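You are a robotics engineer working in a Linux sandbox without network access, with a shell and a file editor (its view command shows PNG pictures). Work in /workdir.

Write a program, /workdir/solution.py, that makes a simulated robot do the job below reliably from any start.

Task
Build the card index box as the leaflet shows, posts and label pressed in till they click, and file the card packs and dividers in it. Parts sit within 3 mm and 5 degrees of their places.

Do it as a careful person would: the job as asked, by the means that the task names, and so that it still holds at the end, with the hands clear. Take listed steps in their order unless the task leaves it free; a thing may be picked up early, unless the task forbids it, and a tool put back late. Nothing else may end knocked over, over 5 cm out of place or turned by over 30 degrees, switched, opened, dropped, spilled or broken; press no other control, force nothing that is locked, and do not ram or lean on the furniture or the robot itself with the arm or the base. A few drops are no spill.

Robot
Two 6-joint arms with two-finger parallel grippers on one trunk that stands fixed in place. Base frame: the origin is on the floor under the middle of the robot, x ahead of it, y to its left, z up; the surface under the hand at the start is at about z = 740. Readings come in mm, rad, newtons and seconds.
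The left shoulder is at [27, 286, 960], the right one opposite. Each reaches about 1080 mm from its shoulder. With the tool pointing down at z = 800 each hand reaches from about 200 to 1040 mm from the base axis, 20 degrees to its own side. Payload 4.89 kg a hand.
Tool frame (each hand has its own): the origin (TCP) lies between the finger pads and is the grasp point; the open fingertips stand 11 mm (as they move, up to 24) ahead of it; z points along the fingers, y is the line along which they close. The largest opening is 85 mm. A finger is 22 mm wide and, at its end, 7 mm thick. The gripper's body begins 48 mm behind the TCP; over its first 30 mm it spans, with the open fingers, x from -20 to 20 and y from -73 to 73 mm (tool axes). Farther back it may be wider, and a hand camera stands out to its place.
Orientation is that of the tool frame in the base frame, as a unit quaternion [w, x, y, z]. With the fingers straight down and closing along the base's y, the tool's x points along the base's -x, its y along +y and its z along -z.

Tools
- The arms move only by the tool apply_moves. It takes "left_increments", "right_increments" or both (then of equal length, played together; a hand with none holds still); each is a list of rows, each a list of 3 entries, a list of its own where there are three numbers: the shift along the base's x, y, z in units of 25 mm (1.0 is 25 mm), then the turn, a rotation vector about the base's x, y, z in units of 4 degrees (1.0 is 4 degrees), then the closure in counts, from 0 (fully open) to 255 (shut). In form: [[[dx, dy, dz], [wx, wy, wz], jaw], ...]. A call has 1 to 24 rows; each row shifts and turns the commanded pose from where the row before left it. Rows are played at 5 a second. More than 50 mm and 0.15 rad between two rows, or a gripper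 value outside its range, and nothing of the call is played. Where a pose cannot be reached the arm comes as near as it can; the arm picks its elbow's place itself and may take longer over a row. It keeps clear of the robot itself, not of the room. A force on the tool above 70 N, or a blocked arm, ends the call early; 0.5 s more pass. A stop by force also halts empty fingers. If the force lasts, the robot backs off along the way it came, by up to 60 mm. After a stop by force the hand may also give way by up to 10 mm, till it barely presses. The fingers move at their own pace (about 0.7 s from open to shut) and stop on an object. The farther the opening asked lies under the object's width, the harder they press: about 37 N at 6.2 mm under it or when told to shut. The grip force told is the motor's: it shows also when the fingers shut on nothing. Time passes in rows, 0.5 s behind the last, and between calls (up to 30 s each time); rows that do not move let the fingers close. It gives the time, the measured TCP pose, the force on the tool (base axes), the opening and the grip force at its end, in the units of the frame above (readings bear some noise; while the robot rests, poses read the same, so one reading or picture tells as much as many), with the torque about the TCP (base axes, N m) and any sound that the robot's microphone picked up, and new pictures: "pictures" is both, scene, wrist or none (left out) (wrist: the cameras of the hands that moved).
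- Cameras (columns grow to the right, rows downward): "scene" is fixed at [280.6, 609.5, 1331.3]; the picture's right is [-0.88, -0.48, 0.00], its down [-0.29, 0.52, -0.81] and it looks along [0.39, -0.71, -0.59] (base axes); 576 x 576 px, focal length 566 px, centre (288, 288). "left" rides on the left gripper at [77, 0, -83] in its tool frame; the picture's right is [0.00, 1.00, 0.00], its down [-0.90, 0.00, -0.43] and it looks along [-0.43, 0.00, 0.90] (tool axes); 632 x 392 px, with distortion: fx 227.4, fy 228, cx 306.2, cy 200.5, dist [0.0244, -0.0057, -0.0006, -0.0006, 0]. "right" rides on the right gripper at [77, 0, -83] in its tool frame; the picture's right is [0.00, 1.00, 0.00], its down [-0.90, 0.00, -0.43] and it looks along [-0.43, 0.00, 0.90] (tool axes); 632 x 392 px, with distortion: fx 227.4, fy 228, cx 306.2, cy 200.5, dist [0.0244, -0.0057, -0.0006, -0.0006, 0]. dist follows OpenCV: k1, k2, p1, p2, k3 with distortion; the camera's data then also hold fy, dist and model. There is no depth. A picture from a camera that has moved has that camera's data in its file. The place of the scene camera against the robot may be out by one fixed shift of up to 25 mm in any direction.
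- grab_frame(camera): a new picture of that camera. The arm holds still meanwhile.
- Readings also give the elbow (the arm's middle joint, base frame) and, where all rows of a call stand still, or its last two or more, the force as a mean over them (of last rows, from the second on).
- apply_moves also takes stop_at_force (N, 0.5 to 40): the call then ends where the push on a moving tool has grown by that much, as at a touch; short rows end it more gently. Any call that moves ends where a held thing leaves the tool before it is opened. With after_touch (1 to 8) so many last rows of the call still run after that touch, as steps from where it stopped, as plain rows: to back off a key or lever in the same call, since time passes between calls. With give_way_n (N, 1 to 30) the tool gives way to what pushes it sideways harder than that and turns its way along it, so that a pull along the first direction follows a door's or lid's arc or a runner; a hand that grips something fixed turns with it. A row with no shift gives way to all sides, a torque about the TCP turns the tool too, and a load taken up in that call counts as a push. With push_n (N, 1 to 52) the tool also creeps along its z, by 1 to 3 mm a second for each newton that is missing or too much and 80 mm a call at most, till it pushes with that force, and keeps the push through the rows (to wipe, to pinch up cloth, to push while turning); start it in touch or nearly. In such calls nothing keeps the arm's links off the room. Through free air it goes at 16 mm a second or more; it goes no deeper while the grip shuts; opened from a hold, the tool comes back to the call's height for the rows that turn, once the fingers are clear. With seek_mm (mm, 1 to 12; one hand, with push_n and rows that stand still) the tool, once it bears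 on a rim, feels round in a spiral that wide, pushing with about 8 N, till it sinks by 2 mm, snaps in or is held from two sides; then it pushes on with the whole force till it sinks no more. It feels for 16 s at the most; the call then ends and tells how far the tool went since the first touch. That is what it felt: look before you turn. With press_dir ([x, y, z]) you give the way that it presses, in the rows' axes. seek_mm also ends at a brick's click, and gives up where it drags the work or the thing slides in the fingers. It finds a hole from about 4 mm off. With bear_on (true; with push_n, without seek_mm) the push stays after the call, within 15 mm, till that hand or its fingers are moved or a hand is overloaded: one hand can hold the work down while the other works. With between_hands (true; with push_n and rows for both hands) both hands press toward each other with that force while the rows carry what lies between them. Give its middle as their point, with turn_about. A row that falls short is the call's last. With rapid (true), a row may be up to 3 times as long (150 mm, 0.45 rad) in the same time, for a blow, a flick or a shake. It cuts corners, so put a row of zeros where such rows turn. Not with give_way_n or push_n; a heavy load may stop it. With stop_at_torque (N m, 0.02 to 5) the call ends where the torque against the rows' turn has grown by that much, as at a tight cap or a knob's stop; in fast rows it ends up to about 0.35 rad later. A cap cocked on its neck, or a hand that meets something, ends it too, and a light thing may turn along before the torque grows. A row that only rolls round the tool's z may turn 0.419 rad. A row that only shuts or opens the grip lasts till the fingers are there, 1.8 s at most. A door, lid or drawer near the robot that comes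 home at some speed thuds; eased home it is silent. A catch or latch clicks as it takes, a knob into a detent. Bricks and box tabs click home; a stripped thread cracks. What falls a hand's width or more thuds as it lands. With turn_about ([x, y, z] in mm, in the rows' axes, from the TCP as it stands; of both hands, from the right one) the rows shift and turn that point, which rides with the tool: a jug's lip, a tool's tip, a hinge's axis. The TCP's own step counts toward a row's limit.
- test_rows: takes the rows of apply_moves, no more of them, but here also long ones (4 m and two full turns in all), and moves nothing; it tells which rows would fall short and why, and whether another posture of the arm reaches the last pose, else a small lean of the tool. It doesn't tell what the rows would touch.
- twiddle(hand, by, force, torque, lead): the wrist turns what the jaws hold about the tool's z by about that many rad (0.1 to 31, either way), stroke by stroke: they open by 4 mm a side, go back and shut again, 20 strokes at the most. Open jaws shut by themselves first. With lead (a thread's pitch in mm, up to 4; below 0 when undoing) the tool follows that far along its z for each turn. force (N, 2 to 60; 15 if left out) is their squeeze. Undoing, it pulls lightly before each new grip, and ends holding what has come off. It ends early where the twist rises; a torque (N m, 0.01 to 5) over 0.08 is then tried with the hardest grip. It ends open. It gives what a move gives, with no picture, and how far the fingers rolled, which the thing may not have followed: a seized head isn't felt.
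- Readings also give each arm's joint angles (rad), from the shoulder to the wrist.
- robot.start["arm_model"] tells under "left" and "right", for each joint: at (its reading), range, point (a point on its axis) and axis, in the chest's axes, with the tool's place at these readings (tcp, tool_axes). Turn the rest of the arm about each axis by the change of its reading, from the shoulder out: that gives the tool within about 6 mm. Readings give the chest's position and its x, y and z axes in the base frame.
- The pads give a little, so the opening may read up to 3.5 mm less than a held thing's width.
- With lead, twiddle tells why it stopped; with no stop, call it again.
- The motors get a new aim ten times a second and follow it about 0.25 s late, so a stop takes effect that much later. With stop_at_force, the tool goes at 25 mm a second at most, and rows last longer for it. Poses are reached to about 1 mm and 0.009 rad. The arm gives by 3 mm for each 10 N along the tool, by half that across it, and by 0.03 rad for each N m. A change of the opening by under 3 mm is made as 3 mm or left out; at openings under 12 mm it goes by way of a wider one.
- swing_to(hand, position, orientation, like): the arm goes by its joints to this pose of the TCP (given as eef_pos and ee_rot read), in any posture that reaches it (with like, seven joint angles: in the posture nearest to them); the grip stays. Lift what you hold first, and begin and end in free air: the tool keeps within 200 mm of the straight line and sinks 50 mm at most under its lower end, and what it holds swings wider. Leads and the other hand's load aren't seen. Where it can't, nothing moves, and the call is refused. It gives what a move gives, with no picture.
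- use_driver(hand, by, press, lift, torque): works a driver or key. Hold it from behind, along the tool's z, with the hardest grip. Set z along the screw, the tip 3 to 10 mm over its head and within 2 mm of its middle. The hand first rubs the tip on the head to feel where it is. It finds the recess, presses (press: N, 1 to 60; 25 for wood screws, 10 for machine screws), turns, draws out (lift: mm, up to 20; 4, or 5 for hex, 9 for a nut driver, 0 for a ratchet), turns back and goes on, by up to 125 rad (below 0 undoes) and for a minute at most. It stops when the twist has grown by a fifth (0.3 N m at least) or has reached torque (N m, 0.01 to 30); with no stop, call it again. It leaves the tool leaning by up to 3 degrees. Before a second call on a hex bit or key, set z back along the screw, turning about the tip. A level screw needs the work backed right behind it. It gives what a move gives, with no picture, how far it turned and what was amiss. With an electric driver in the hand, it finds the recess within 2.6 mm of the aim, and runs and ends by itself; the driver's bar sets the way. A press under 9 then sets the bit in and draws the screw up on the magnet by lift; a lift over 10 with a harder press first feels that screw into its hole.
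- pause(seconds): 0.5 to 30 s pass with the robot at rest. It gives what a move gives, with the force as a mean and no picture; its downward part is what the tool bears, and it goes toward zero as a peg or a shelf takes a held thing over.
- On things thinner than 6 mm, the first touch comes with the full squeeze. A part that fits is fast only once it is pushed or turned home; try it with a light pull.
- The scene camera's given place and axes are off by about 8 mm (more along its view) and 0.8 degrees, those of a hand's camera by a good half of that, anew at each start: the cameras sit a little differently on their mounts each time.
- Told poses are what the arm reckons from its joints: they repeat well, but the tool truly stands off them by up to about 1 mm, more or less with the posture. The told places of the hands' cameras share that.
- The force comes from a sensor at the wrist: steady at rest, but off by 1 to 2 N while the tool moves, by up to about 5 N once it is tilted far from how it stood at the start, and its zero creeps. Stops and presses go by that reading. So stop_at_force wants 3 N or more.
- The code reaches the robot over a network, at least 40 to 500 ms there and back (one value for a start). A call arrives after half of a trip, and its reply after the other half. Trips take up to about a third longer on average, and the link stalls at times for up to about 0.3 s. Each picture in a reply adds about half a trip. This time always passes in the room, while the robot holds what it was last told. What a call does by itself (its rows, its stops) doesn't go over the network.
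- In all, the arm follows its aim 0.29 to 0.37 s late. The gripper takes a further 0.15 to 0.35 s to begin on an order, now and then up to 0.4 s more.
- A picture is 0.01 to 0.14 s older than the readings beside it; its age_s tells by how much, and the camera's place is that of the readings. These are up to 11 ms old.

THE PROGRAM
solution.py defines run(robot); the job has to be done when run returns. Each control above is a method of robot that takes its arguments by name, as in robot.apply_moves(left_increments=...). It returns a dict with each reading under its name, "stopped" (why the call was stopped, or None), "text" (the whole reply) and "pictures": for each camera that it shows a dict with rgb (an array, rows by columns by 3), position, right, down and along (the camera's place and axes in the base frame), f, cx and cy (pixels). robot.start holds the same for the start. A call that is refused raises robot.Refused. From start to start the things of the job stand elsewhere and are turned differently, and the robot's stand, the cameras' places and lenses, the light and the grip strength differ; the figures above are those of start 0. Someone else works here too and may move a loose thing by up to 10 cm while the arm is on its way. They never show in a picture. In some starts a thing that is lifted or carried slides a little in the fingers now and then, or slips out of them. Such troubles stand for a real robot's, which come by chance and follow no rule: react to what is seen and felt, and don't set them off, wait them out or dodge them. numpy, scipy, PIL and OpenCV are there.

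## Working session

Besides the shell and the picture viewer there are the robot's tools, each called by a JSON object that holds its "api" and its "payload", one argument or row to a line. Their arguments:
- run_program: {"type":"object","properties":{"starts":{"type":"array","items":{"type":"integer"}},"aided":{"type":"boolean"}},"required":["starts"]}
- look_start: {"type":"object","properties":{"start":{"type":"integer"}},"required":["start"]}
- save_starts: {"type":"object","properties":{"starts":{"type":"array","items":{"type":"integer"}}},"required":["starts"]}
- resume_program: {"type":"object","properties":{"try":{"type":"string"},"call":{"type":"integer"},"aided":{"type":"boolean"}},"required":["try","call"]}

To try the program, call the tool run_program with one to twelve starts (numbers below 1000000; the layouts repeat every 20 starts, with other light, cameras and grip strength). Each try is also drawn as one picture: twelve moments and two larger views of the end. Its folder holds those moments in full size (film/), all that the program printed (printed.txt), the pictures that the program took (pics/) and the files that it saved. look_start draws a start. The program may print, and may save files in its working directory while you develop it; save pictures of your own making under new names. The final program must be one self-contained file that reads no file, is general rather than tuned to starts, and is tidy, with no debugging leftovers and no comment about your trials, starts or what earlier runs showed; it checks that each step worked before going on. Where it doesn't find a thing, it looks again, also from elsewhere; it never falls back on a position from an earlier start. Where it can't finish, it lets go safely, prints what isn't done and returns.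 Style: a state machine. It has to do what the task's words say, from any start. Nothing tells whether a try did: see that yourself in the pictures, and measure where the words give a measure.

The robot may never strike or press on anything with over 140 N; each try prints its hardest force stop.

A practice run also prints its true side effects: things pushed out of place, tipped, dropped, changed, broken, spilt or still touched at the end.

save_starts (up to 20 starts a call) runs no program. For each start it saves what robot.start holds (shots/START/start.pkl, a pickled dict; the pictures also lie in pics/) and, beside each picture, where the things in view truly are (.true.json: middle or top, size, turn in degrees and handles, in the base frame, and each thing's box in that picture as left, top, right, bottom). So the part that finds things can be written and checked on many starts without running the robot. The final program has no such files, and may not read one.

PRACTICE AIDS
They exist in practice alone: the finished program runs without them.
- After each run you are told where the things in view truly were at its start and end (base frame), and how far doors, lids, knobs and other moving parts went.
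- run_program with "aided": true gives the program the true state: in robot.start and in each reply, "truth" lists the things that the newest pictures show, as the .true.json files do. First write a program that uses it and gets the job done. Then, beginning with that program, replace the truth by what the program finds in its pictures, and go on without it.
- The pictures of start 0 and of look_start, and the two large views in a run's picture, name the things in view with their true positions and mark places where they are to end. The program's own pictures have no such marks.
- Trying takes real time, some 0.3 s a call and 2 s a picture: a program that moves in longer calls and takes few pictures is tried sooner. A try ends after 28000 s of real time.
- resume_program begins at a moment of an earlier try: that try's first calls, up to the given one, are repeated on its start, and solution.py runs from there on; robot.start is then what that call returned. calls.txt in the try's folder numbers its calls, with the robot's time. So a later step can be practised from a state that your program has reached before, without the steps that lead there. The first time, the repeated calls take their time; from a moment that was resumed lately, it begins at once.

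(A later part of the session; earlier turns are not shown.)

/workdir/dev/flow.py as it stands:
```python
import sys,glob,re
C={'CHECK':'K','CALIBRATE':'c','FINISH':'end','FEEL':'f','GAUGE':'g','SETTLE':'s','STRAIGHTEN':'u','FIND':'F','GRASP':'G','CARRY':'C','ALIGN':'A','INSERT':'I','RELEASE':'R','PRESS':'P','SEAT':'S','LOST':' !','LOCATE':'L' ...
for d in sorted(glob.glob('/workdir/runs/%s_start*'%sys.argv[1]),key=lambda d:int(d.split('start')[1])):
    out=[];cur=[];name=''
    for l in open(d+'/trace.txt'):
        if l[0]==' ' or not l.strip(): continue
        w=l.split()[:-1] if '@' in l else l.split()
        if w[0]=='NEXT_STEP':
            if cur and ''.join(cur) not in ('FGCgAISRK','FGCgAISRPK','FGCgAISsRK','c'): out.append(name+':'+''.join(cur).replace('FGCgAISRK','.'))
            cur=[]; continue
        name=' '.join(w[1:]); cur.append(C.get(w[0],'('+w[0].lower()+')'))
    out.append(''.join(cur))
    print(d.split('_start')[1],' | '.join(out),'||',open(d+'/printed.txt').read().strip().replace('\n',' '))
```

{"api": "run_program", "payload": {
  "starts": [114,2,13,15]
}}

```text
start 114: the program ran to its end; ended at 1294 s after 612 calls; force stops 0; side effects: none; picture: runs/031_start114/film.png
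truly, at the start (base frame, mm): index box base middle [722.0, -4.0, 748.0], turned -88.0 degrees; long box panel middle [630.0, 255.0, 775.0], turned -90.0 degrees; short box panel middle [672.0, 255.0, 775.0], turned -90.0 degrees; long box panel middle [714.0, 255.0, 775.0], turned -90.0 degrees; short box panel middle [756.0, 255.0, 775.0], turned -90.0 degrees; red divider middle [795.0, 255.0, 795.0], turned -90.0 degrees; blue divider middle [837.0, 255.0, 795.0], turned -90.0 degrees; green divider middle [879.0, 255.0, 795.0], turned -90.0 degrees; pink card pack middle [869.0, -215.0, 784.0], turned -90.0 degrees; blue card pack middle [813.0, -215.0, 784.0], turned -90.0 degrees; green card pack middle [757.0, -215.0, 784.0], turned -90.0 degrees; grooved corner post middle [695.0, -149.0, 780.0], turned -90.0 degrees; grooved corner post middle [695.0, -193.0, 780.0], turned -90.0 degrees; grooved corner post middle [695.0, -237.0, 780.0], turned -90.0 degrees; grooved corner post middle [695.0, -281.0, 780.0], turned -90.0 degrees; brass label holder middle [637.0, -215.0, 763.0], turned -90.0 degrees
truly, at the end (base frame, mm): index box base middle [722.0, -4.0, 748.0], turned -89.0 degrees; long box panel middle [791.0, -2.0, 785.0], turned -89.0 degrees; short box panel middle [728.0, 71.0, 785.0], turned 1.0 degrees; long box panel middle [668.0, -6.0, 785.0], turned -89.0 degrees; short box panel middle [732.0, -79.0, 785.0], turned -179.0 degrees; red divider middle [683.0, -5.0, 797.0], turned -89.0 degrees; blue divider middle [717.0, -5.0, 797.0], turned -89.0 degrees; green divider middle [753.0, -4.0, 797.0], turned -89.0 degrees; pink card pack middle [698.0, -4.0, 790.0], turned -89.0 degrees; blue card pack middle [733.0, -4.0, 790.0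], turned -89.0 degrees; green card pack middle [769.0, -3.0, 790.0], turned -89.0 degrees; grooved corner post middle [790.0, 72.0, 782.0], turned -89.0 degrees; grooved corner post middle [793.0, -78.0, 782.0], turned -89.0 degrees; grooved corner post middle [666.0, 69.0, 782.0], turned -88.0 degrees; grooved corner post middle [669.0, -81.0, 782.0], turned -88.0 degrees; brass label holder middle [648.0, -6.0, 765.0], turned -89.0 degrees
The box is built and filled.
cpu 61 s, 612 calls, 107 looks

start 2: the program ran to its end; ended at 1801 s after 905 calls; force stops 1, the hardest at 70 N; side effects: none; picture: runs/031_start2/film.png
truly, at the start (base frame, mm): index box base middle [621.0, -85.0, 748.0], turned 64.0 degrees; long box panel middle [480.0, 155.0, 775.0], turned -90.0 degrees; short box panel middle [522.0, 155.0, 775.0], turned -90.0 degrees; long box panel middle [564.0, 155.0, 775.0], turned -90.0 degrees; short box panel middle [606.0, 155.0, 775.0], turned -90.0 degrees; red divider middle [645.0, 155.0, 795.0], turned -90.0 degrees; blue divider middle [687.0, 155.0, 795.0], turned -90.0 degrees; green divider middle [729.0, 155.0, 795.0], turned -90.0 degrees; pink card pack middle [719.0, -315.0, 784.0], turned -90.0 degrees; blue card pack middle [663.0, -315.0, 784.0], turned -90.0 degrees; green card pack middle [607.0, -315.0, 784.0], turned -90.0 degrees; grooved corner post middle [545.0, -249.0, 780.0], turned -90.0 degrees; grooved corner post middle [545.0, -293.0, 780.0], turned -90.0 degrees; grooved corner post middle [545.0, -337.0, 780.0], turned -90.0 degrees; grooved corner post middle [545.0, -381.0, 780.0], turned -90.0 degrees; brass label holder middle [487.0, -315.0, 763.0], turned -90.0 degrees
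truly, at the end (base frame, mm): index box base middle [620.0, -86.0, 748.0], turned 64.0 degrees; long box panel middle [558.0, -55.0, 785.0], turned 64.0 degrees; short box panel middle [581.0, -150.0, 785.0], turned 154.0 degrees; long box panel middle [669.0, -109.0, 785.0], turned 64.0 degrees; short box panel middle [647.0, -15.0, 785.0], turned -26.0 degrees; red divider middle [645.0, 155.0, 795.0], turned -90.0 degrees; blue divider middle [687.0, 155.0, 795.0], turned -90.0 degrees; green divider middle [472.0, -53.0, 749.0], turned -176.0 degrees; pink card pack middle [719.0, -315.0, 784.0], turned -90.0 degrees; blue card pack middle [663.0, -315.0, 784.0], turned -90.0 degrees; green card pack middle [577.0, -66.0, 790.0], turned 64.0 degrees; grooved corner post middle [525.0, -123.0, 782.0], turned 64.0 degrees; grooved corner post middle [590.0, 12.0, 782.0], turned 64.0 degrees; grooved corner post middle [636.0, -177.0, 782.0], turned 64.0 degrees; grooved corner post middle [702.0, -42.0, 782.0], turned 64.0 degrees; brass label holder middle [687.0, -118.0, 765.0], turned 64.0 degrees
Cannot go on: too many attempts at the green divider.
Not done: green divider, blue pack, blue divider, pink pack, red divider.
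cpu 84 s, 905 calls, 111 looks

start 13: the program ran to its end; ended at 1905 s after 841 calls; force stops 0; side effects: none; picture: runs/031_start13/film.png
truly, at the start (base frame, mm): index box base middle [577.0, -60.0, 748.0], turned -84.0 degrees; long box panel middle [480.0, 205.0, 775.0], turned -90.0 degrees; short box panel middle [522.0, 205.0, 775.0], turned -90.0 degrees; long box panel middle [564.0, 205.0, 775.0], turned -90.0 degrees; short box panel middle [606.0, 205.0, 775.0], turned -90.0 degrees; red divider middle [645.0, 205.0, 795.0], turned -90.0 degrees; blue divider middle [687.0, 205.0, 795.0], turned -90.0 degrees; green divider middle [729.0, 205.0, 795.0], turned -90.0 degrees; pink card pack middle [770.0, -334.0, 778.0], turned -84.0 degrees; blue card pack middle [663.0, -265.0, 784.0], turned -90.0 degrees; green card pack middle [607.0, -265.0, 784.0], turned -90.0 degrees; grooved corner post middle [545.0, -199.0, 780.0], turned -90.0 degrees; grooved corner post middle [545.0, -243.0, 780.0], turned -90.0 degrees; grooved corner post middle [545.0, -287.0, 780.0], turned -90.0 degrees; grooved corner post middle [545.0, -331.0, 780.0], turned -90.0 degrees; brass label holder middle [487.0, -265.0, 763.0], turned -90.0 degrees
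truly, at the end (base frame, mm): index box base middle [574.0, -61.0, 748.0], turned -85.0 degrees; long box panel middle [643.0, -54.0, 785.0], turned -85.0 degrees; short box panel middle [575.0, 14.0, 785.0], turned 5.0 degrees; long box panel middle [520.0, -66.0, 785.0], turned -85.0 degrees; short box panel middle [589.0, -135.0, 785.0], turned -175.0 degrees; red divider middle [533.0, -65.0, 797.0], turned -85.0 degrees; blue divider middle [568.0, -62.0, 797.0], turned -85.0 degrees; green divider middle [604.0, -59.0, 797.0], turned -85.0 degrees; pink card pack middle [549.0, -64.0, 790.0], turned 95.0 degrees; blue card pack middle [585.0, -60.0, 790.0], turned -85.0 degrees; green card pack middle [621.0, -57.0, 790.0], turned -85.0 degrees; grooved corner post middle [636.0, 20.0, 782.0], turned -84.0 degrees; grooved corner post middle [650.0, -129.0, 782.0], turned -85.0 degrees; grooved corner post middle [513.0, 9.0, 782.0], turned -85.0 degrees; grooved corner post middle [526.0, -141.0, 782.0], turned -84.0 degrees; brass label holder middle [500.0, -68.0, 765.0], turned -85.0 degrees
The red divider does not stay upright.
The box is built and filled.
cpu 103 s, 841 calls, 144 looks

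start 15: the program ran to its end; ended at 1434 s after 641 calls; force stops 0; side effects: none; picture: runs/031_start15/film.png
truly, at the start (base frame, mm): index box base middle [662.0, 2.0, 748.0], turned 159.0 degrees; long box panel middle [536.0, 255.0, 775.0], turned -88.0 degrees; short box panel middle [578.0, 257.0, 775.0], turned -88.0 degrees; long box panel middle [620.0, 258.0, 775.0], turned -88.0 degrees; short box panel middle [662.0, 259.0, 775.0], turned -88.0 degrees; red divider middle [701.0, 260.0, 795.0], turned -88.0 degrees; blue divider middle [743.0, 262.0, 795.0], turned -88.0 degrees; green divider middle [785.0, 263.0, 795.0], turned -88.0 degrees; pink card pack middle [769.0, -215.0, 784.0], turned -90.0 degrees; blue card pack middle [713.0, -215.0, 784.0], turned -90.0 degrees; green card pack middle [657.0, -215.0, 784.0], turned -90.0 degrees; grooved corner post middle [595.0, -149.0, 780.0], turned -90.0 degrees; grooved corner post middle [595.0, -193.0, 780.0], turned -90.0 degrees; grooved corner post middle [595.0, -237.0, 780.0], turned -90.0 degrees; grooved corner post middle [595.0, -281.0, 780.0], turned -90.0 degrees; brass label holder middle [537.0, -215.0, 763.0], turned -90.0 degrees
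truly, at the end (base frame, mm): index box base middle [662.0, 2.0, 748.0], turned 159.0 degrees; long box panel middle [637.0, -63.0, 785.0], turned 159.0 degrees; short box panel middle [729.0, -33.0, 785.0], turned -111.0 degrees; long box panel middle [682.0, 53.0, 785.0], turned 159.0 degrees; short box panel middle [590.0, 22.0, 785.0], turned 69.0 degrees; red divider middle [504.0, 134.0, 842.0], turned -155.0 degrees; blue divider middle [520.0, 96.0, 850.0], turned -155.0 degrees; green divider middle [650.0, -29.0, 797.0], turned 159.0 degrees; pink card pack middle [769.0, -215.0, 784.0], turned -90.0 degrees; blue card pack middle [658.0, -12.0, 791.0], turned 159.0 degrees; green card pack middle [646.0, -43.0, 790.0], turned 159.0 degrees; grooved corner post middle [707.0, -90.0, 782.0], turned -111.0 degrees; grooved corner post middle [567.0, -36.0, 782.0], turned 159.0 degrees; grooved corner post middle [752.0, 26.0, 782.0], turned 159.0 degrees; grooved corner post middle [612.0, 80.0, 782.0], turned 159.0 degrees; brass label holder middle [689.0, 71.0, 765.0], turned 159.0 degrees
Cannot go on: the blue pack was not found.
Not done: blue pack, blue divider, pink pack, red divider.
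cpu 165 s, 641 calls, 131 looks
```

```bash
cd /workdir; python3 dev/flow.py 031
```

```text
2 post 2:FGCgAIfSRPK | back panel:FGC !Lpwy !Lp !LpwhCgAISRK | FGCgAIfCgAIfCgAIfCgAIfCgAIfCgAIfCgAIfCgAIfCgAIfCgAIfCgAIfCgAIfCgAIfCgAIf(give_up)end || Cannot go on: too many attempts at the green divider. Not done: green divider, blue pack, blue divider, pink pack, red divider. cpu 84 s, 905 calls, 111 looks
13 post 2:FGCgAIfSRPK | post 4:FGCgAIfSRK | green divider:.uuuu | blue divider:.uuuu | pink pack:FFGCgAISsRK | red divider:.uuuuuuuuuuuuuu | blue divider:(review)Ku | green divider:(review)K !LpwCgAISRK !Luuuuuuuuuuu | red divider:(review)Kuuuuu | pink pack:(review)K | blue divider:(review)Ku | blue pack:(review)K | green divider:(review)Ku | green pack:(review)K | (review)end || The red divider does not stay upright. The box is built and filled. cpu 103 s, 841 calls, 144 looks
15 post 1:FGC !LpwCgAIfSRPK | post 2:FGCgAIfSRK | back panel:FGCgAIfSRK | front panel:FGCgAIfSCgAIfSRK | left panel:FGCgAIfSRK | right panel:FGCgAIfSRK | green divider:FG !LpwCgACgAISRKuu | FGCg !L(give_up)end || Cannot go on: the blue pack was not found. Not done: blue pack, blue divider, pink pack, red divider. cpu 165 s, 641 calls, 131 looks
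114 post 1:FGCgAIfSRPK | post 2:FGCgAIfSRPK | post 4:FGCgAIfSRPK | right panel:FG !LpwCgAISRK | green divider:.uuuuu | blue divider:.uuuuuuuuu | red divider:.uuu | blue divider:(review)Ku | green divider:(review)Ku | (review)end || The box is built and filled. cpu 61 s, 612 calls, 107 looks
```

View /workdir/runs/031_start15/film.png

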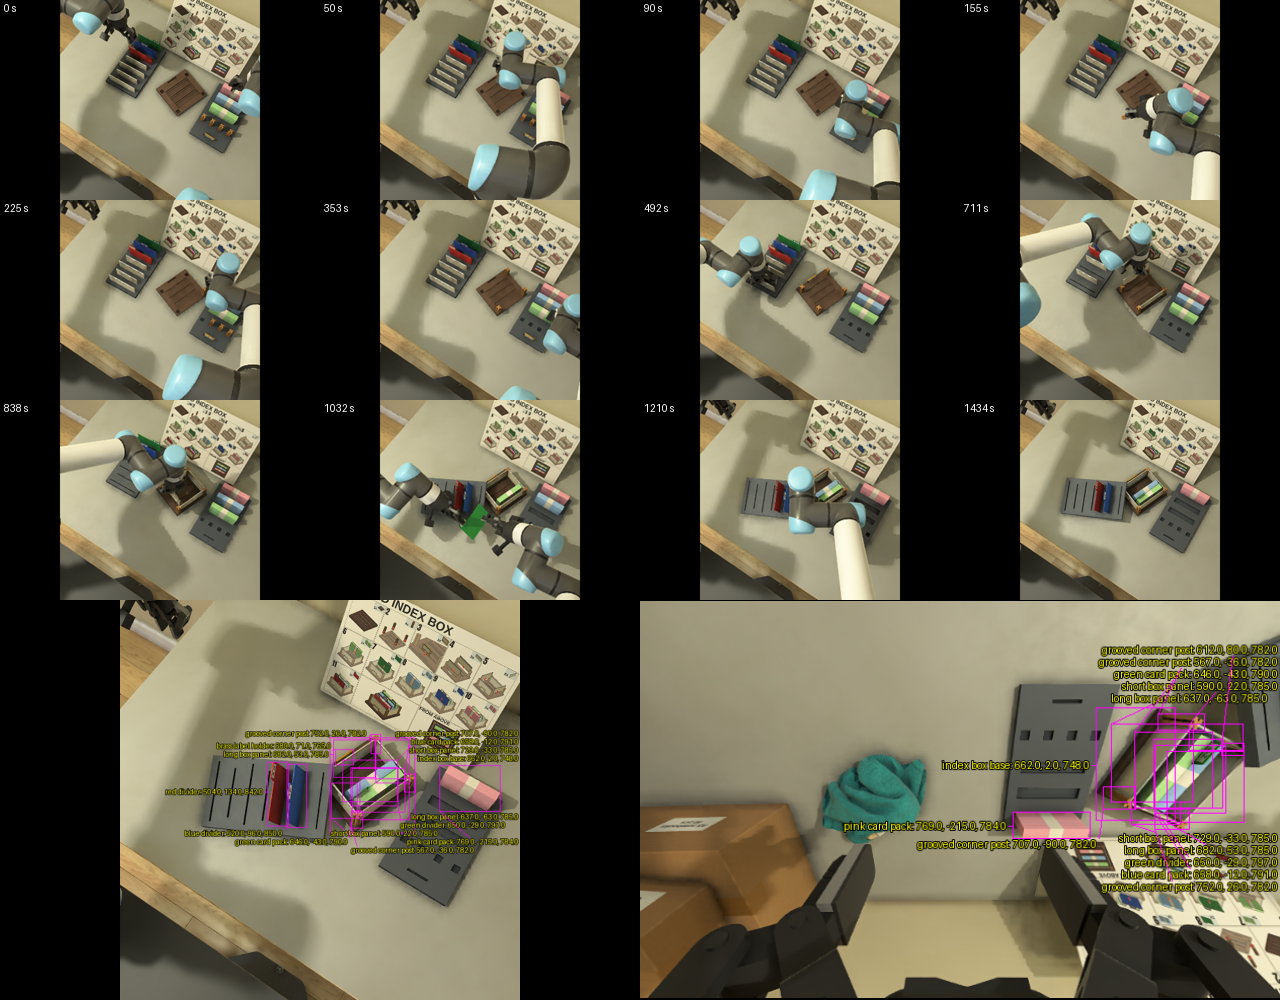

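```bash
cd /workdir; wc -l src/*.py; cat src/i_job.py
```

```text
   72 src/a_geometry.py
  203 src/b_shapes.py
  323 src/c_vision.py
   96 src/d_kit.py
  175 src/e_hand.py
  120 src/f_finding.py
  238 src/g_locating.py
  154 src/h_planning.py
  528 src/i_job.py
 1909 total
# --------------------------------------------------------------------------
# The job
# --------------------------------------------------------------------------

MOST_VISITS = 14  # to one state for one part
OVER_ALL = TABLE + 150  # a height at which the fingers are clear of all parts
CLEARANCE = 25.0  # under a part that is carried
CORNER_INSET = 4.0  # a divider's first corner goes in this far from the end of its slit
TIPPED, RAISED = -5.6 * DEG, 0.7 * DEG  # leans of a divider, toward the back
UPRIGHT = (-1.0 * DEG, 2.6 * DEG)

# Offsets (along, across, skew) at which a part is offered again when it has not gone in
ACROSS = ((0, -1, 0), (0, 1, 0), (0, -2, 0), (0, 2, 0))
AROUND = ((0, 0, 0), (0.8, 0, 0), (-0.8, 0, 0), (0, 0.5, 0), (0, -0.5, 0), (0, 0, 0.5), (0, 0, -0.5),
          (1.6, 0, 0), (-1.6, 0, 0))


class State(Enum):
    """Each state is the method of Job that bears its name, and gives the next state."""
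    CALIBRATE = auto()
    NEXT_STEP = auto()
    FIND = auto()
    GRASP = auto()
    CARRY = auto()
    GAUGE = auto()
    ALIGN = auto()
    INSERT = auto()
    FEEL = auto()
    SEAT = auto()
    SETTLE = auto()
    RELEASE = auto()
    PRESS = auto()
    CHECK = auto()
    STRAIGHTEN = auto()
    LOST = auto()
    LOCATE = auto()
    PICK_UP = auto()
    DRAG = auto()
    LAY_DOWN = auto()
    SHOW = auto()
    HAND_OVER = auto()
    REVIEW = auto()
    GIVE_UP = auto()
    FINISH = auto()
    DONE = auto()


class Job:
    def __init__(self, robot):
        self.robot, self.kit = robot, Kit()
        self.base = self.kit.base
        self.hands = {side: Hand(robot, side, self.kit) for side in ("left", "right")}
        self.hand = self.part = None
        self.grip = None  # the tool in the part's frame, as it is meant to hold the part
        self.held = None  # the part in the tool's frame, as it was taken
        self.spare, self.tried = None, []  # the grip on a fallen part, and the tool poses tried at it
        self.visits = Counter()
        self.shaken, self.reviews = [], 0

    def run(self):
        state = State.CALIBRATE
        while state is not State.DONE:
            try:
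                self.visits[state] += 1
                if self.visits[state] > MOST_VISITS:
                    raise Trouble(f"too many attempts at the {self.part.name}")
                state = getattr(self, state.name.lower())()
            except Slipped:
                state = State.FINISH if self.visits[State.GIVE_UP] else State.LOST
            except (Trouble, self.robot.Refused) as trouble:
                print(f"Cannot go on: {trouble}.")
                state = {State.GIVE_UP: State.FINISH, State.FINISH: State.DONE}.get(state, State.GIVE_UP)
        left = [part.name for part in self.kit.parts if not part.done]
        print(f"Not done: {', '.join(left)}." if left else "The box is built and filled.")

    # ---- helpers

    def use(self, hand):
        """Parks the other hand, and goes on with this one."""
        if hand is not self.hand:
            self.other(hand).park()
            self.hand = hand

    def take_up(self, part):
        self.part, self.tried = part, []
        self.visits.clear()
        self.use(self.hands[part.kind.side])

    def note_shaking(self, *kinds):
        self.shaken = [part for part in self.kit.on(self.base)
                       if (part.kind in kinds or part in self.shaken) and part is not self.part]

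    def other(self, hand):
        return self.hands["right" if hand.side == "left" else "left"]

    def must_find(self, holder):
        view = search(self.hand, holder)
        if view is None:
            raise Trouble(f"the {holder.name} was not found")
        return view

    def seat_pose(self):
        return self.base.pose @ self.part.seat

    def best_grip(self):
        """Of the two ways round to hold the part, the one that strains the wrist less."""
        roll, part = self.hand.roll, self.part
        return min(part.grips(), key=lambda grip: max(abs(roll(self.seat_pose() @ grip)),
                                                      abs(roll(part.pose @ grip)) - 30 * DEG))

    def look_at_part(self):
        """A picture from above the part and a little to one side."""
        part = self.part
        above = levelled(part.pose, part.pose[2, 3]) @ shift(-part.grip_x, 0, 45) @ self.grip
        self.hand.travel(above @ shift(-35 if part.shape.size[0] > 100 else 0, -50 * np.sign(above[0, 1]), 0))
        return self.hand.look()

    def take_hold(self, hand):
        """Notes that the part is in this hand: square between the pads, and otherwise as it stood."""
        part = self.part
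        x, _, z, _, pitch, _ = to_vector(inverse(part.pose @ self.grip) @ hand.pose)
        part.parent, part.local = hand, inverse(self.grip @ shift(x, 0, z) @ turn(y=pitch))
        self.held = part.local

    def look_at_held(self):
        """Fits the held part and the base to a new picture, and tells whether the base is there."""
        view = self.hand.look()
        self.part.local = self.held
        fit([view], [self.part], self.part, IN_HAND, centre=shift(*self.grip[:3, 3]))
        return track(view, self.kit, self.base)

    def clear_height(self):
        """The height at which the part's foot clears all that stands between its rack and the base."""
        others = [part for part in self.kit.parts if part.known and part.parent in (self.part.rack, self.base, None)]
        return max(part.pose[2, 3] + part.shape.size[2] for part in others) + CLEARANCE

    def leading_point(self):
        """The point of the part's foot that goes in first, as a frame in the part's."""
        part = self.part
        x, y = part.shape.size[:2] / 2
        return shift(math.copysign(x, part.grip_x) * bool(part.kind.pitch), -y * bool(part.kind.lean))

    def goal(self, height):
        """Where the part is on its way in, this far from the seat."""
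        kind, lead = self.part.kind, self.leading_point()
        end = np.sign(lead[0, 3])
        slant = shift(-end * CORNER_INSET, 3 * kind.lean) @ turn(x=kind.lean, y=end * kind.pitch)
        rim = lead @ shift(z=kind.entry)
        return self.seat_pose() @ rim @ slant @ shift(z=height) @ inverse(rim)

    def tool_for(self, height):
        return self.goal(height) @ inverse(self.part.local)

    def height_over_seat(self):
        return (inverse(self.seat_pose()) @ self.part.pose @ self.leading_point())[2, 3]

    def entered(self):
        return self.height_over_seat() < self.part.kind.entry - 2.5

    def line_up(self, goal, tolerance=0.25):
        """Corrects the aim until the readings put the part's foot at the goal."""
        hand, part, lead = self.hand, self.part, self.leading_point()
        for attempt in range(6):
            foot = part.pose @ lead
            error = to_vector(inverse(foot) @ goal @ lead)
            skew = abs(error[5]) * part.shape.size[0] / 2
            if attempt and max(abs(error[0]) / 1.5, abs(error[1]), skew, abs(error[2]) / 4) < tolerance:
                return
            error[3:5] *= length(error[3:5]) > 0.5 * DEG
            error[5] *= skew > 0.2
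            aim = foot @ from_vector(error) @ inverse(foot) @ hand.aim
            hand.move(shift(z=4) @ aim, aim, speed=6)

    def advance(self, height, **options):
        """Moves the part along its own height till it is this far over the seat; False at a touch."""
        step = self.part.pose[:3, 2] * (height - self.height_over_seat())
        return self.hand.move(shift(*step) @ self.hand.aim, **options)

    def poke(self, along=0.0, across=0.0, skew=0.0):
        """Offers the part to its seat, and tells whether it went in."""
        kind = self.part.kind
        self.line_up(self.goal(kind.entry + 2) @ shift(along, across) @ turn(z=2 * skew / self.part.shape.size[0]))
        self.advance(kind.entry - 5.5, speed=GENTLE, stop_at_force=kind.push)
        return self.entered()

    def retry(self):
        self.advance(self.part.kind.entry + 15, speed=CAREFUL)
        if self.visits[State.CARRY] % 2 == 0:
            search(self.hand, self.base)
        return State.CARRY

    def set_down(self, hand):
        """Lowers what the hand holds till it touches the bare table."""
        target = shift(*MEETING) @ DOWN
        hand.travel(target)
        lowest = transform(self.part.pose, self.part.shape.points)[:, 2].min()
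        hand.move(shift(z=TABLE - lowest - 20) @ target, speed=4, stop_at_force=4)

    # ---- states: getting ready

    def calibrate(self):
        kit = self.kit
        for hand, rack in ((self.hands["left"], kit.panel_rack), (self.hands["right"], kit.card_rack)):
            self.use(hand)
            for _ in range(4):
                hand.mount = hand.told_mount
                self.must_find(self.base)
                if calibrate_camera(hand):
                    break
            else:
                raise Trouble(f"the {hand.side} camera could not be calibrated")
            view = self.must_find(rack)
        note_loose_packs(view, kit)
        kit.back = (kit.card_rack.pose[0, 3] + kit.panel_rack.pose[0, 3]) / 2 + LEAFLET_BEHIND
        return State.NEXT_STEP

    def next_step(self):
        waiting = [part for part in self.kit.parts if not part.done]
        if not waiting:
            return State.REVIEW
        self.take_up(waiting[0])
        self.note_shaking(DIVIDER)
        return State.FIND

    # ---- states: fetching a part

    def find(self):
        part = self.part
        self.grip = self.best_grip()
        self.hand.set_opening(part.kind.opening)
        view = self.look_at_part()
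        if part.parent is None:
            if track(view, self.kit, part):
                return State.GRASP
        elif not track(view, self.kit, part.parent):
            self.must_find(part.parent)
            return State.FIND
        else:
            part.local = part.slot
            if stands_in_place(view, part):
                return State.GRASP
        part.parent, part.local, part.last_seen = None, None, part.pose
        return State.FIND if part.kind is PACK and search(self.hand, part) else State.LOCATE

    def grasp(self):
        hand, part = self.hand, self.part
        part.attach(part.parent, levelled(part.pose, part.pose[2, 3]))
        target = part.pose @ self.grip
        hand.move(shift(z=45) @ target, speed=25)
        if not (hand.move(target, speed=5, stop_at_force=8) and hand.close_on(part.shape.size[1])):
            return State.LOST
        self.take_hold(hand)
        hand.move(shift(z=20) @ hand.aim, speed=5)
        return State.CARRY

    def carry(self):
        target = self.tool_for(self.clear_height() - self.seat_pose()[2, 3])
        self.hand.travel(target, target[2, 3])
        if self.look_at_held():
            return State.GAUGE
        self.must_find(self.base)
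        return State.CARRY

    # ---- states: putting it in

    def gauge(self):
        """Touches the rim beside the seat, which tells how far the part sticks out of the fingers."""
        part, entry = self.part, self.part.kind.entry
        beside = shift(y=-5.5 if part.kind is PACK else -3.5)
        self.hand.move(self.goal(entry + 16) @ beside @ inverse(part.local), speed=10, stop_at_force=5)
        self.line_up(self.goal(entry + 12) @ beside, 0.6)
        if self.advance(entry - 4, speed=GENTLE, stop_at_force=4):
            return self.retry()
        slide = self.height_over_seat() - entry
        if abs(slide) > 0.8:
            part.local = self.held = self.held @ shift(z=-slide)
        return State.ALIGN

    def align(self):
        self.hand.move(shift(z=4) @ self.hand.aim, self.tool_for(self.part.kind.entry + 8), speed=10)
        return State.INSERT if self.look_at_held() else self.retry()

    def insert(self):
        self.hand.clicked = False
        return State.SEAT if self.poke() else State.FEEL

    def feel(self):
        """Feels for the seat round the place where the part has met the rim."""
        kind = self.part.kind
        if kind.clicks:
            self.hand.play(self.hand.still(2), push_n=8, seek_mm=4)
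        else:
            any(self.poke(*offset) for offset in (ACROSS if kind.pitch else AROUND))
        return State.SEAT if self.entered() else self.retry()

    def seat(self):
        hand, part = self.hand, self.part
        if part.kind.pitch:
            lead = self.leading_point()
            end = np.sign(lead[0, 3])
            self.advance(2.5, speed=2)
            along = self.seat_pose()[:3, 0] * end
            hand.move(shift(*along * (CORNER_INSET + 1.5)) @ hand.aim, speed=0.5, stop_at_force=3)
            corner = part.pose @ lead @ shift(z=part.kind.entry - self.height_over_seat())
            hand.move(*(corner @ turn(y=-end * part.kind.pitch * share) @ inverse(corner) @ hand.aim
                        for share in (1 / 3, 2 / 3, 1)))
        if self.height_over_seat() > 8:
            self.advance(4, speed=3, stop_at_force=9)
        self.advance(-2, speed=1, stop_at_force=part.kind.push + 2)
        if not hand.clicked and self.height_over_seat() > (5.5 if part.kind.clicks else 2.0):
            return self.retry()
        return State.SETTLE if part.kind is PACK else State.RELEASE

    def settle(self):
        """A pack has play in its bay.  It is left at the front, clear of the divider behind it."""
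        hand, part = self.hand, self.part
        if not track(hand.look(), self.kit, self.base):
            return self.retry()
        seat, lead = self.seat_pose(), self.leading_point()
        x = transform(inverse(seat), part.pose[:3, 3])[0]
        goal = seat @ shift(x, -1.0, 0.3) @ lead @ turn(x=part.kind.lean) @ inverse(lead)
        hand.home_in(goal @ inverse(part.local), speed=1)
        return State.RELEASE

    def release(self):
        hand, part = self.hand, self.part
        part.parent, part.local = self.base, part.seat
        hand.open_to(part.shape.size[1] + (4 if part.kind.lean else 6))
        hand.move(hand.aim @ shift(z=-part.kind.depth - 6), speed=5)
        return State.PRESS if part.kind.clicks and not hand.clicked else State.CHECK

    def press(self):
        """Presses on the part with the shut fingers, harder and harder till it clicks."""
        hand, part = self.hand, self.part
        top = self.seat_pose() @ shift(z=fingertip_reach(0) + part.shape.size[2] - self.grip[2, 3]) @ self.grip
        hand.set_opening(0)
        hand.travel(shift(z=12) @ top)
        hand.open_to(0)
        hand.move(shift(z=-1) @ top, speed=3, stop_at_force=5)
        for force in (14, 22, 30, 38, 46, 52):
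            if not hand.clicked:
                relief = shift(*hand.force[:2] / SIDE_STIFFNESS)
                hand.play(hand.rows_to(relief @ hand.aim, FAST) + hand.still(6), push_n=force)
        home = hand.clicked or abs(hand.pose[2, 3] - top[2, 3]) < 1.2
        hand.move(shift(z=30) @ hand.aim, speed=CAREFUL)
        return State.CHECK if home else State.LOST

    def check(self):
        """Looks whether the part stands in its seat."""
        part = self.part
        self.hand.set_opening(part.kind.opening)
        view = self.look_at_part()
        if not track(view, self.kit, self.base):
            self.must_find(self.base)
            return State.CHECK
        if part.kind is DIVIDER:
            lean_of(view, part)
        if not stands_in_place(view, part):
            return State.LOST
        part.local, part.done = part.seat, True
        return State.STRAIGHTEN if part.kind is DIVIDER else State.NEXT_STEP

    def straighten(self):
        """A divider stays upright only with its foot against the back wall of its slit.  The open
        fingers tip it forward, which levers the foot there, and then raise it, till it stays."""
        hand, part = self.hand, self.part
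        lever = part.shape.size[2] - part.kind.depth - part.kind.entry
        touch = SLIT_PLAY + (part.kind.opening - part.shape.size[1]) / 2

        def tool(across, up=0.0):
            return self.seat_pose() @ shift(0, across, up) @ self.grip

        hand.set_opening(part.kind.opening)
        hand.travel(tool(0, 25))
        view = hand.look()
        if not track(view, self.kit, self.base):
            return State.CHECK
        if UPRIGHT[0] <= lean_of(view, part) <= UPRIGHT[1]:
            return State.NEXT_STEP
        if self.visits[State.STRAIGHTEN] == MOST_VISITS:
            print(f"The {part.name} does not stay upright.")
            return State.NEXT_STEP
        self.note_shaking(DIVIDER)
        if hand.move(tool(0), speed=5, stop_at_force=6):
            hand.move(tool(lever * TIPPED - touch), speed=3)
            hand.move(tool(lever * TIPPED + touch - 1), speed=8)
            hand.move(tool(lever * RAISED + touch), speed=1.5)
            hand.move(tool(0), speed=4)
        hand.move(tool(0, 25), speed=6)
        hand.play(hand.still(6))
        return State.STRAIGHTEN

    # ---- states: getting a lost part back

    def lost(self):
        part = self.part
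        part.parent, part.local, part.last_seen, part.done = None, None, part.pose, False
        for hand in (self.other(self.hand), self.hand):
            hand.let_go()
        self.other(self.hand).park()
        self.note_shaking(DIVIDER, PACK)
        return State.LOCATE

    def locate(self):
        """Finds the part.  It may have fallen right into its seat."""
        part = self.part
        if not look_for(self.hand, part):
            raise Trouble(f"the {part.name} was not found")
        off = inverse(self.seat_pose()) @ part.pose
        square = part.kind is POST or (off[0, 0] if part.kind is DIVIDER and part.grip_x else abs(off[0, 0])) > 0.99
        sunk = off[2, 3] < (part.kind.entry - 1 if part.kind.clicks else 1.5)
        if not (square and sunk and length(off[:2, 3]) < 2.5 and off[2, 2] > 0.99):
            return State.PICK_UP
        part.parent, part.local, part.done = self.base, part.seat, not part.kind.clicks
        self.grip, self.hand.clicked = self.best_grip(), False
        return State.PRESS if part.kind.clicks else State.STRAIGHTEN if part.kind is DIVIDER else State.NEXT_STEP

    def pick_up(self):
        """Takes the part as it lies.  The open fingertips feel for the floor under it."""
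        hand, part = self.hand, self.part
        grip = self.spare = plan_grip(hand, self.other(hand), part, self.tried)
        if grip is None:
            return State.DRAG
        target = part.pose @ grip.tool
        self.tried.append(target)
        growth = fingertip_reach(grip.width) - fingertip_reach(grip.opening)
        hand.set_opening(grip.opening)
        hand.travel(target @ shift(z=-max(50, (OVER_ALL - target[2, 3]) / -target[2, 2])))
        if not hand.move(target @ shift(z=-grip.depth - 10), speed=CAREFUL, stop_at_force=6):
            return State.LOST
        hand.home_in(hand.aim, speed=5)
        hand.move(hand.aim @ shift(z=grip.depth + 10 + growth + 2), speed=2, stop_at_force=4)
        if (inverse(target) @ hand.pose)[2, 3] < growth - grip.depth - 3:
            return State.LOST
        hand.move(hand.aim @ shift(z=-max(growth - 0.7, 0)))
        if not hand.close_on(grip.width):
            return State.LOST
        part.attach(hand, part.pose)
        return State.SHOW if hand.move(shift(z=40) @ hand.aim, speed=5, stop_at_force=20) else State.LOST

    def drag(self):
        """Slides a part, under the fingertips, out of a place that is too narrow for a grip."""
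        hand, part = self.hand, self.part
        plan = plan_drag(hand, part)
        if plan is None:
            raise Trouble(f"the {part.name} lies where it cannot be taken")
        tool, step = plan
        hand.set_opening(DRAG_GAP)
        hand.travel(shift(z=OVER_ALL - tool[2, 3]) @ tool)
        if hand.move(shift(z=15) @ tool, speed=CAREFUL, stop_at_force=6):
            hand.move(shift(z=-10) @ tool, speed=2, stop_at_force=4)
            hand.move(step @ hand.aim, speed=4, push_n=6, stop_at_force=12)
            part.local = hand.pose @ inverse(tool) @ part.pose
        return State.LOST

    def lay_down(self):
        """Puts the part on the bare table, where it can be taken in a better way."""
        self.set_down(self.hand)
        return State.LOST

    def show(self):
        """The other hand looks at how the part lies in the fingers."""
        giver, taker, part = self.hand, self.other(self.hand), self.part
        poses = meeting(giver, taker, part, self.spare)
        if poses is None:
            return State.LAY_DOWN
        pose, self.grip = poses
        giver.travel(pose)
        taker.set_opening(WIDEST)
        views, gripper = [], Body("gripper", gripper_shape(giver.gap), local=giver.pose)
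        for aside in (50, 0, -50):
            taker.travel(part.pose @ self.grip @ shift(0, aside, -100), 0 if views else TRAVEL_HEIGHT)
            views.append(taker.look())
            views[-1].bodies = [gripper, part]
        if fit(views, [part], part, ANYHOW, HELD_ASKEW, shift(*part.shape.middle)) < 0.55:
            taker.park()
            return State.LAY_DOWN
        if not self.spare.fit_for_use:
            return State.HAND_OVER
        self.grip = self.spare.tool
        self.take_hold(giver)
        taker.park()
        return State.CARRY

    def hand_over(self):
        giver, taker, part = self.hand, self.other(self.hand), self.part
        target, width = part.pose @ self.grip, part.shape.size[1]
        taker.set_opening(width + 14)
        taker.move(target @ shift(z=-100), speed=CAREFUL)
        taker.home_in(target @ shift(z=-part.kind.depth - 12), speed=CAREFUL)
        if not (taker.move(taker.aim @ shift(z=part.kind.depth + 12), speed=3, stop_at_force=5)
                and taker.close_on(width)):
            taker.let_go()
            return State.SHOW
        self.take_hold(taker)
        giver.let_go()
        self.use(taker)
        return State.CARRY

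    # ---- states: ending

    def review(self):
        """Looks once more at each part that later work may have shaken."""
        self.reviews += 1
        if not self.shaken or self.reviews > 2 * MOST_VISITS:
            return State.FINISH
        self.take_up(self.shaken.pop())
        self.grip = self.best_grip()
        return State.CHECK

    def give_up(self):
        for hand in self.hands.values():
            if self.part is not None and self.part.parent is not hand:
                hand.let_go()
                hand.park()
        if self.part is not None and isinstance(self.part.parent, Hand):
            self.set_down(self.part.parent)
            self.part.parent.let_go()
        return State.FINISH

    def finish(self):
        for hand in self.hands.values():
            hand.park()
        return State.DONE


def run(robot):
    Job(robot).run()
```

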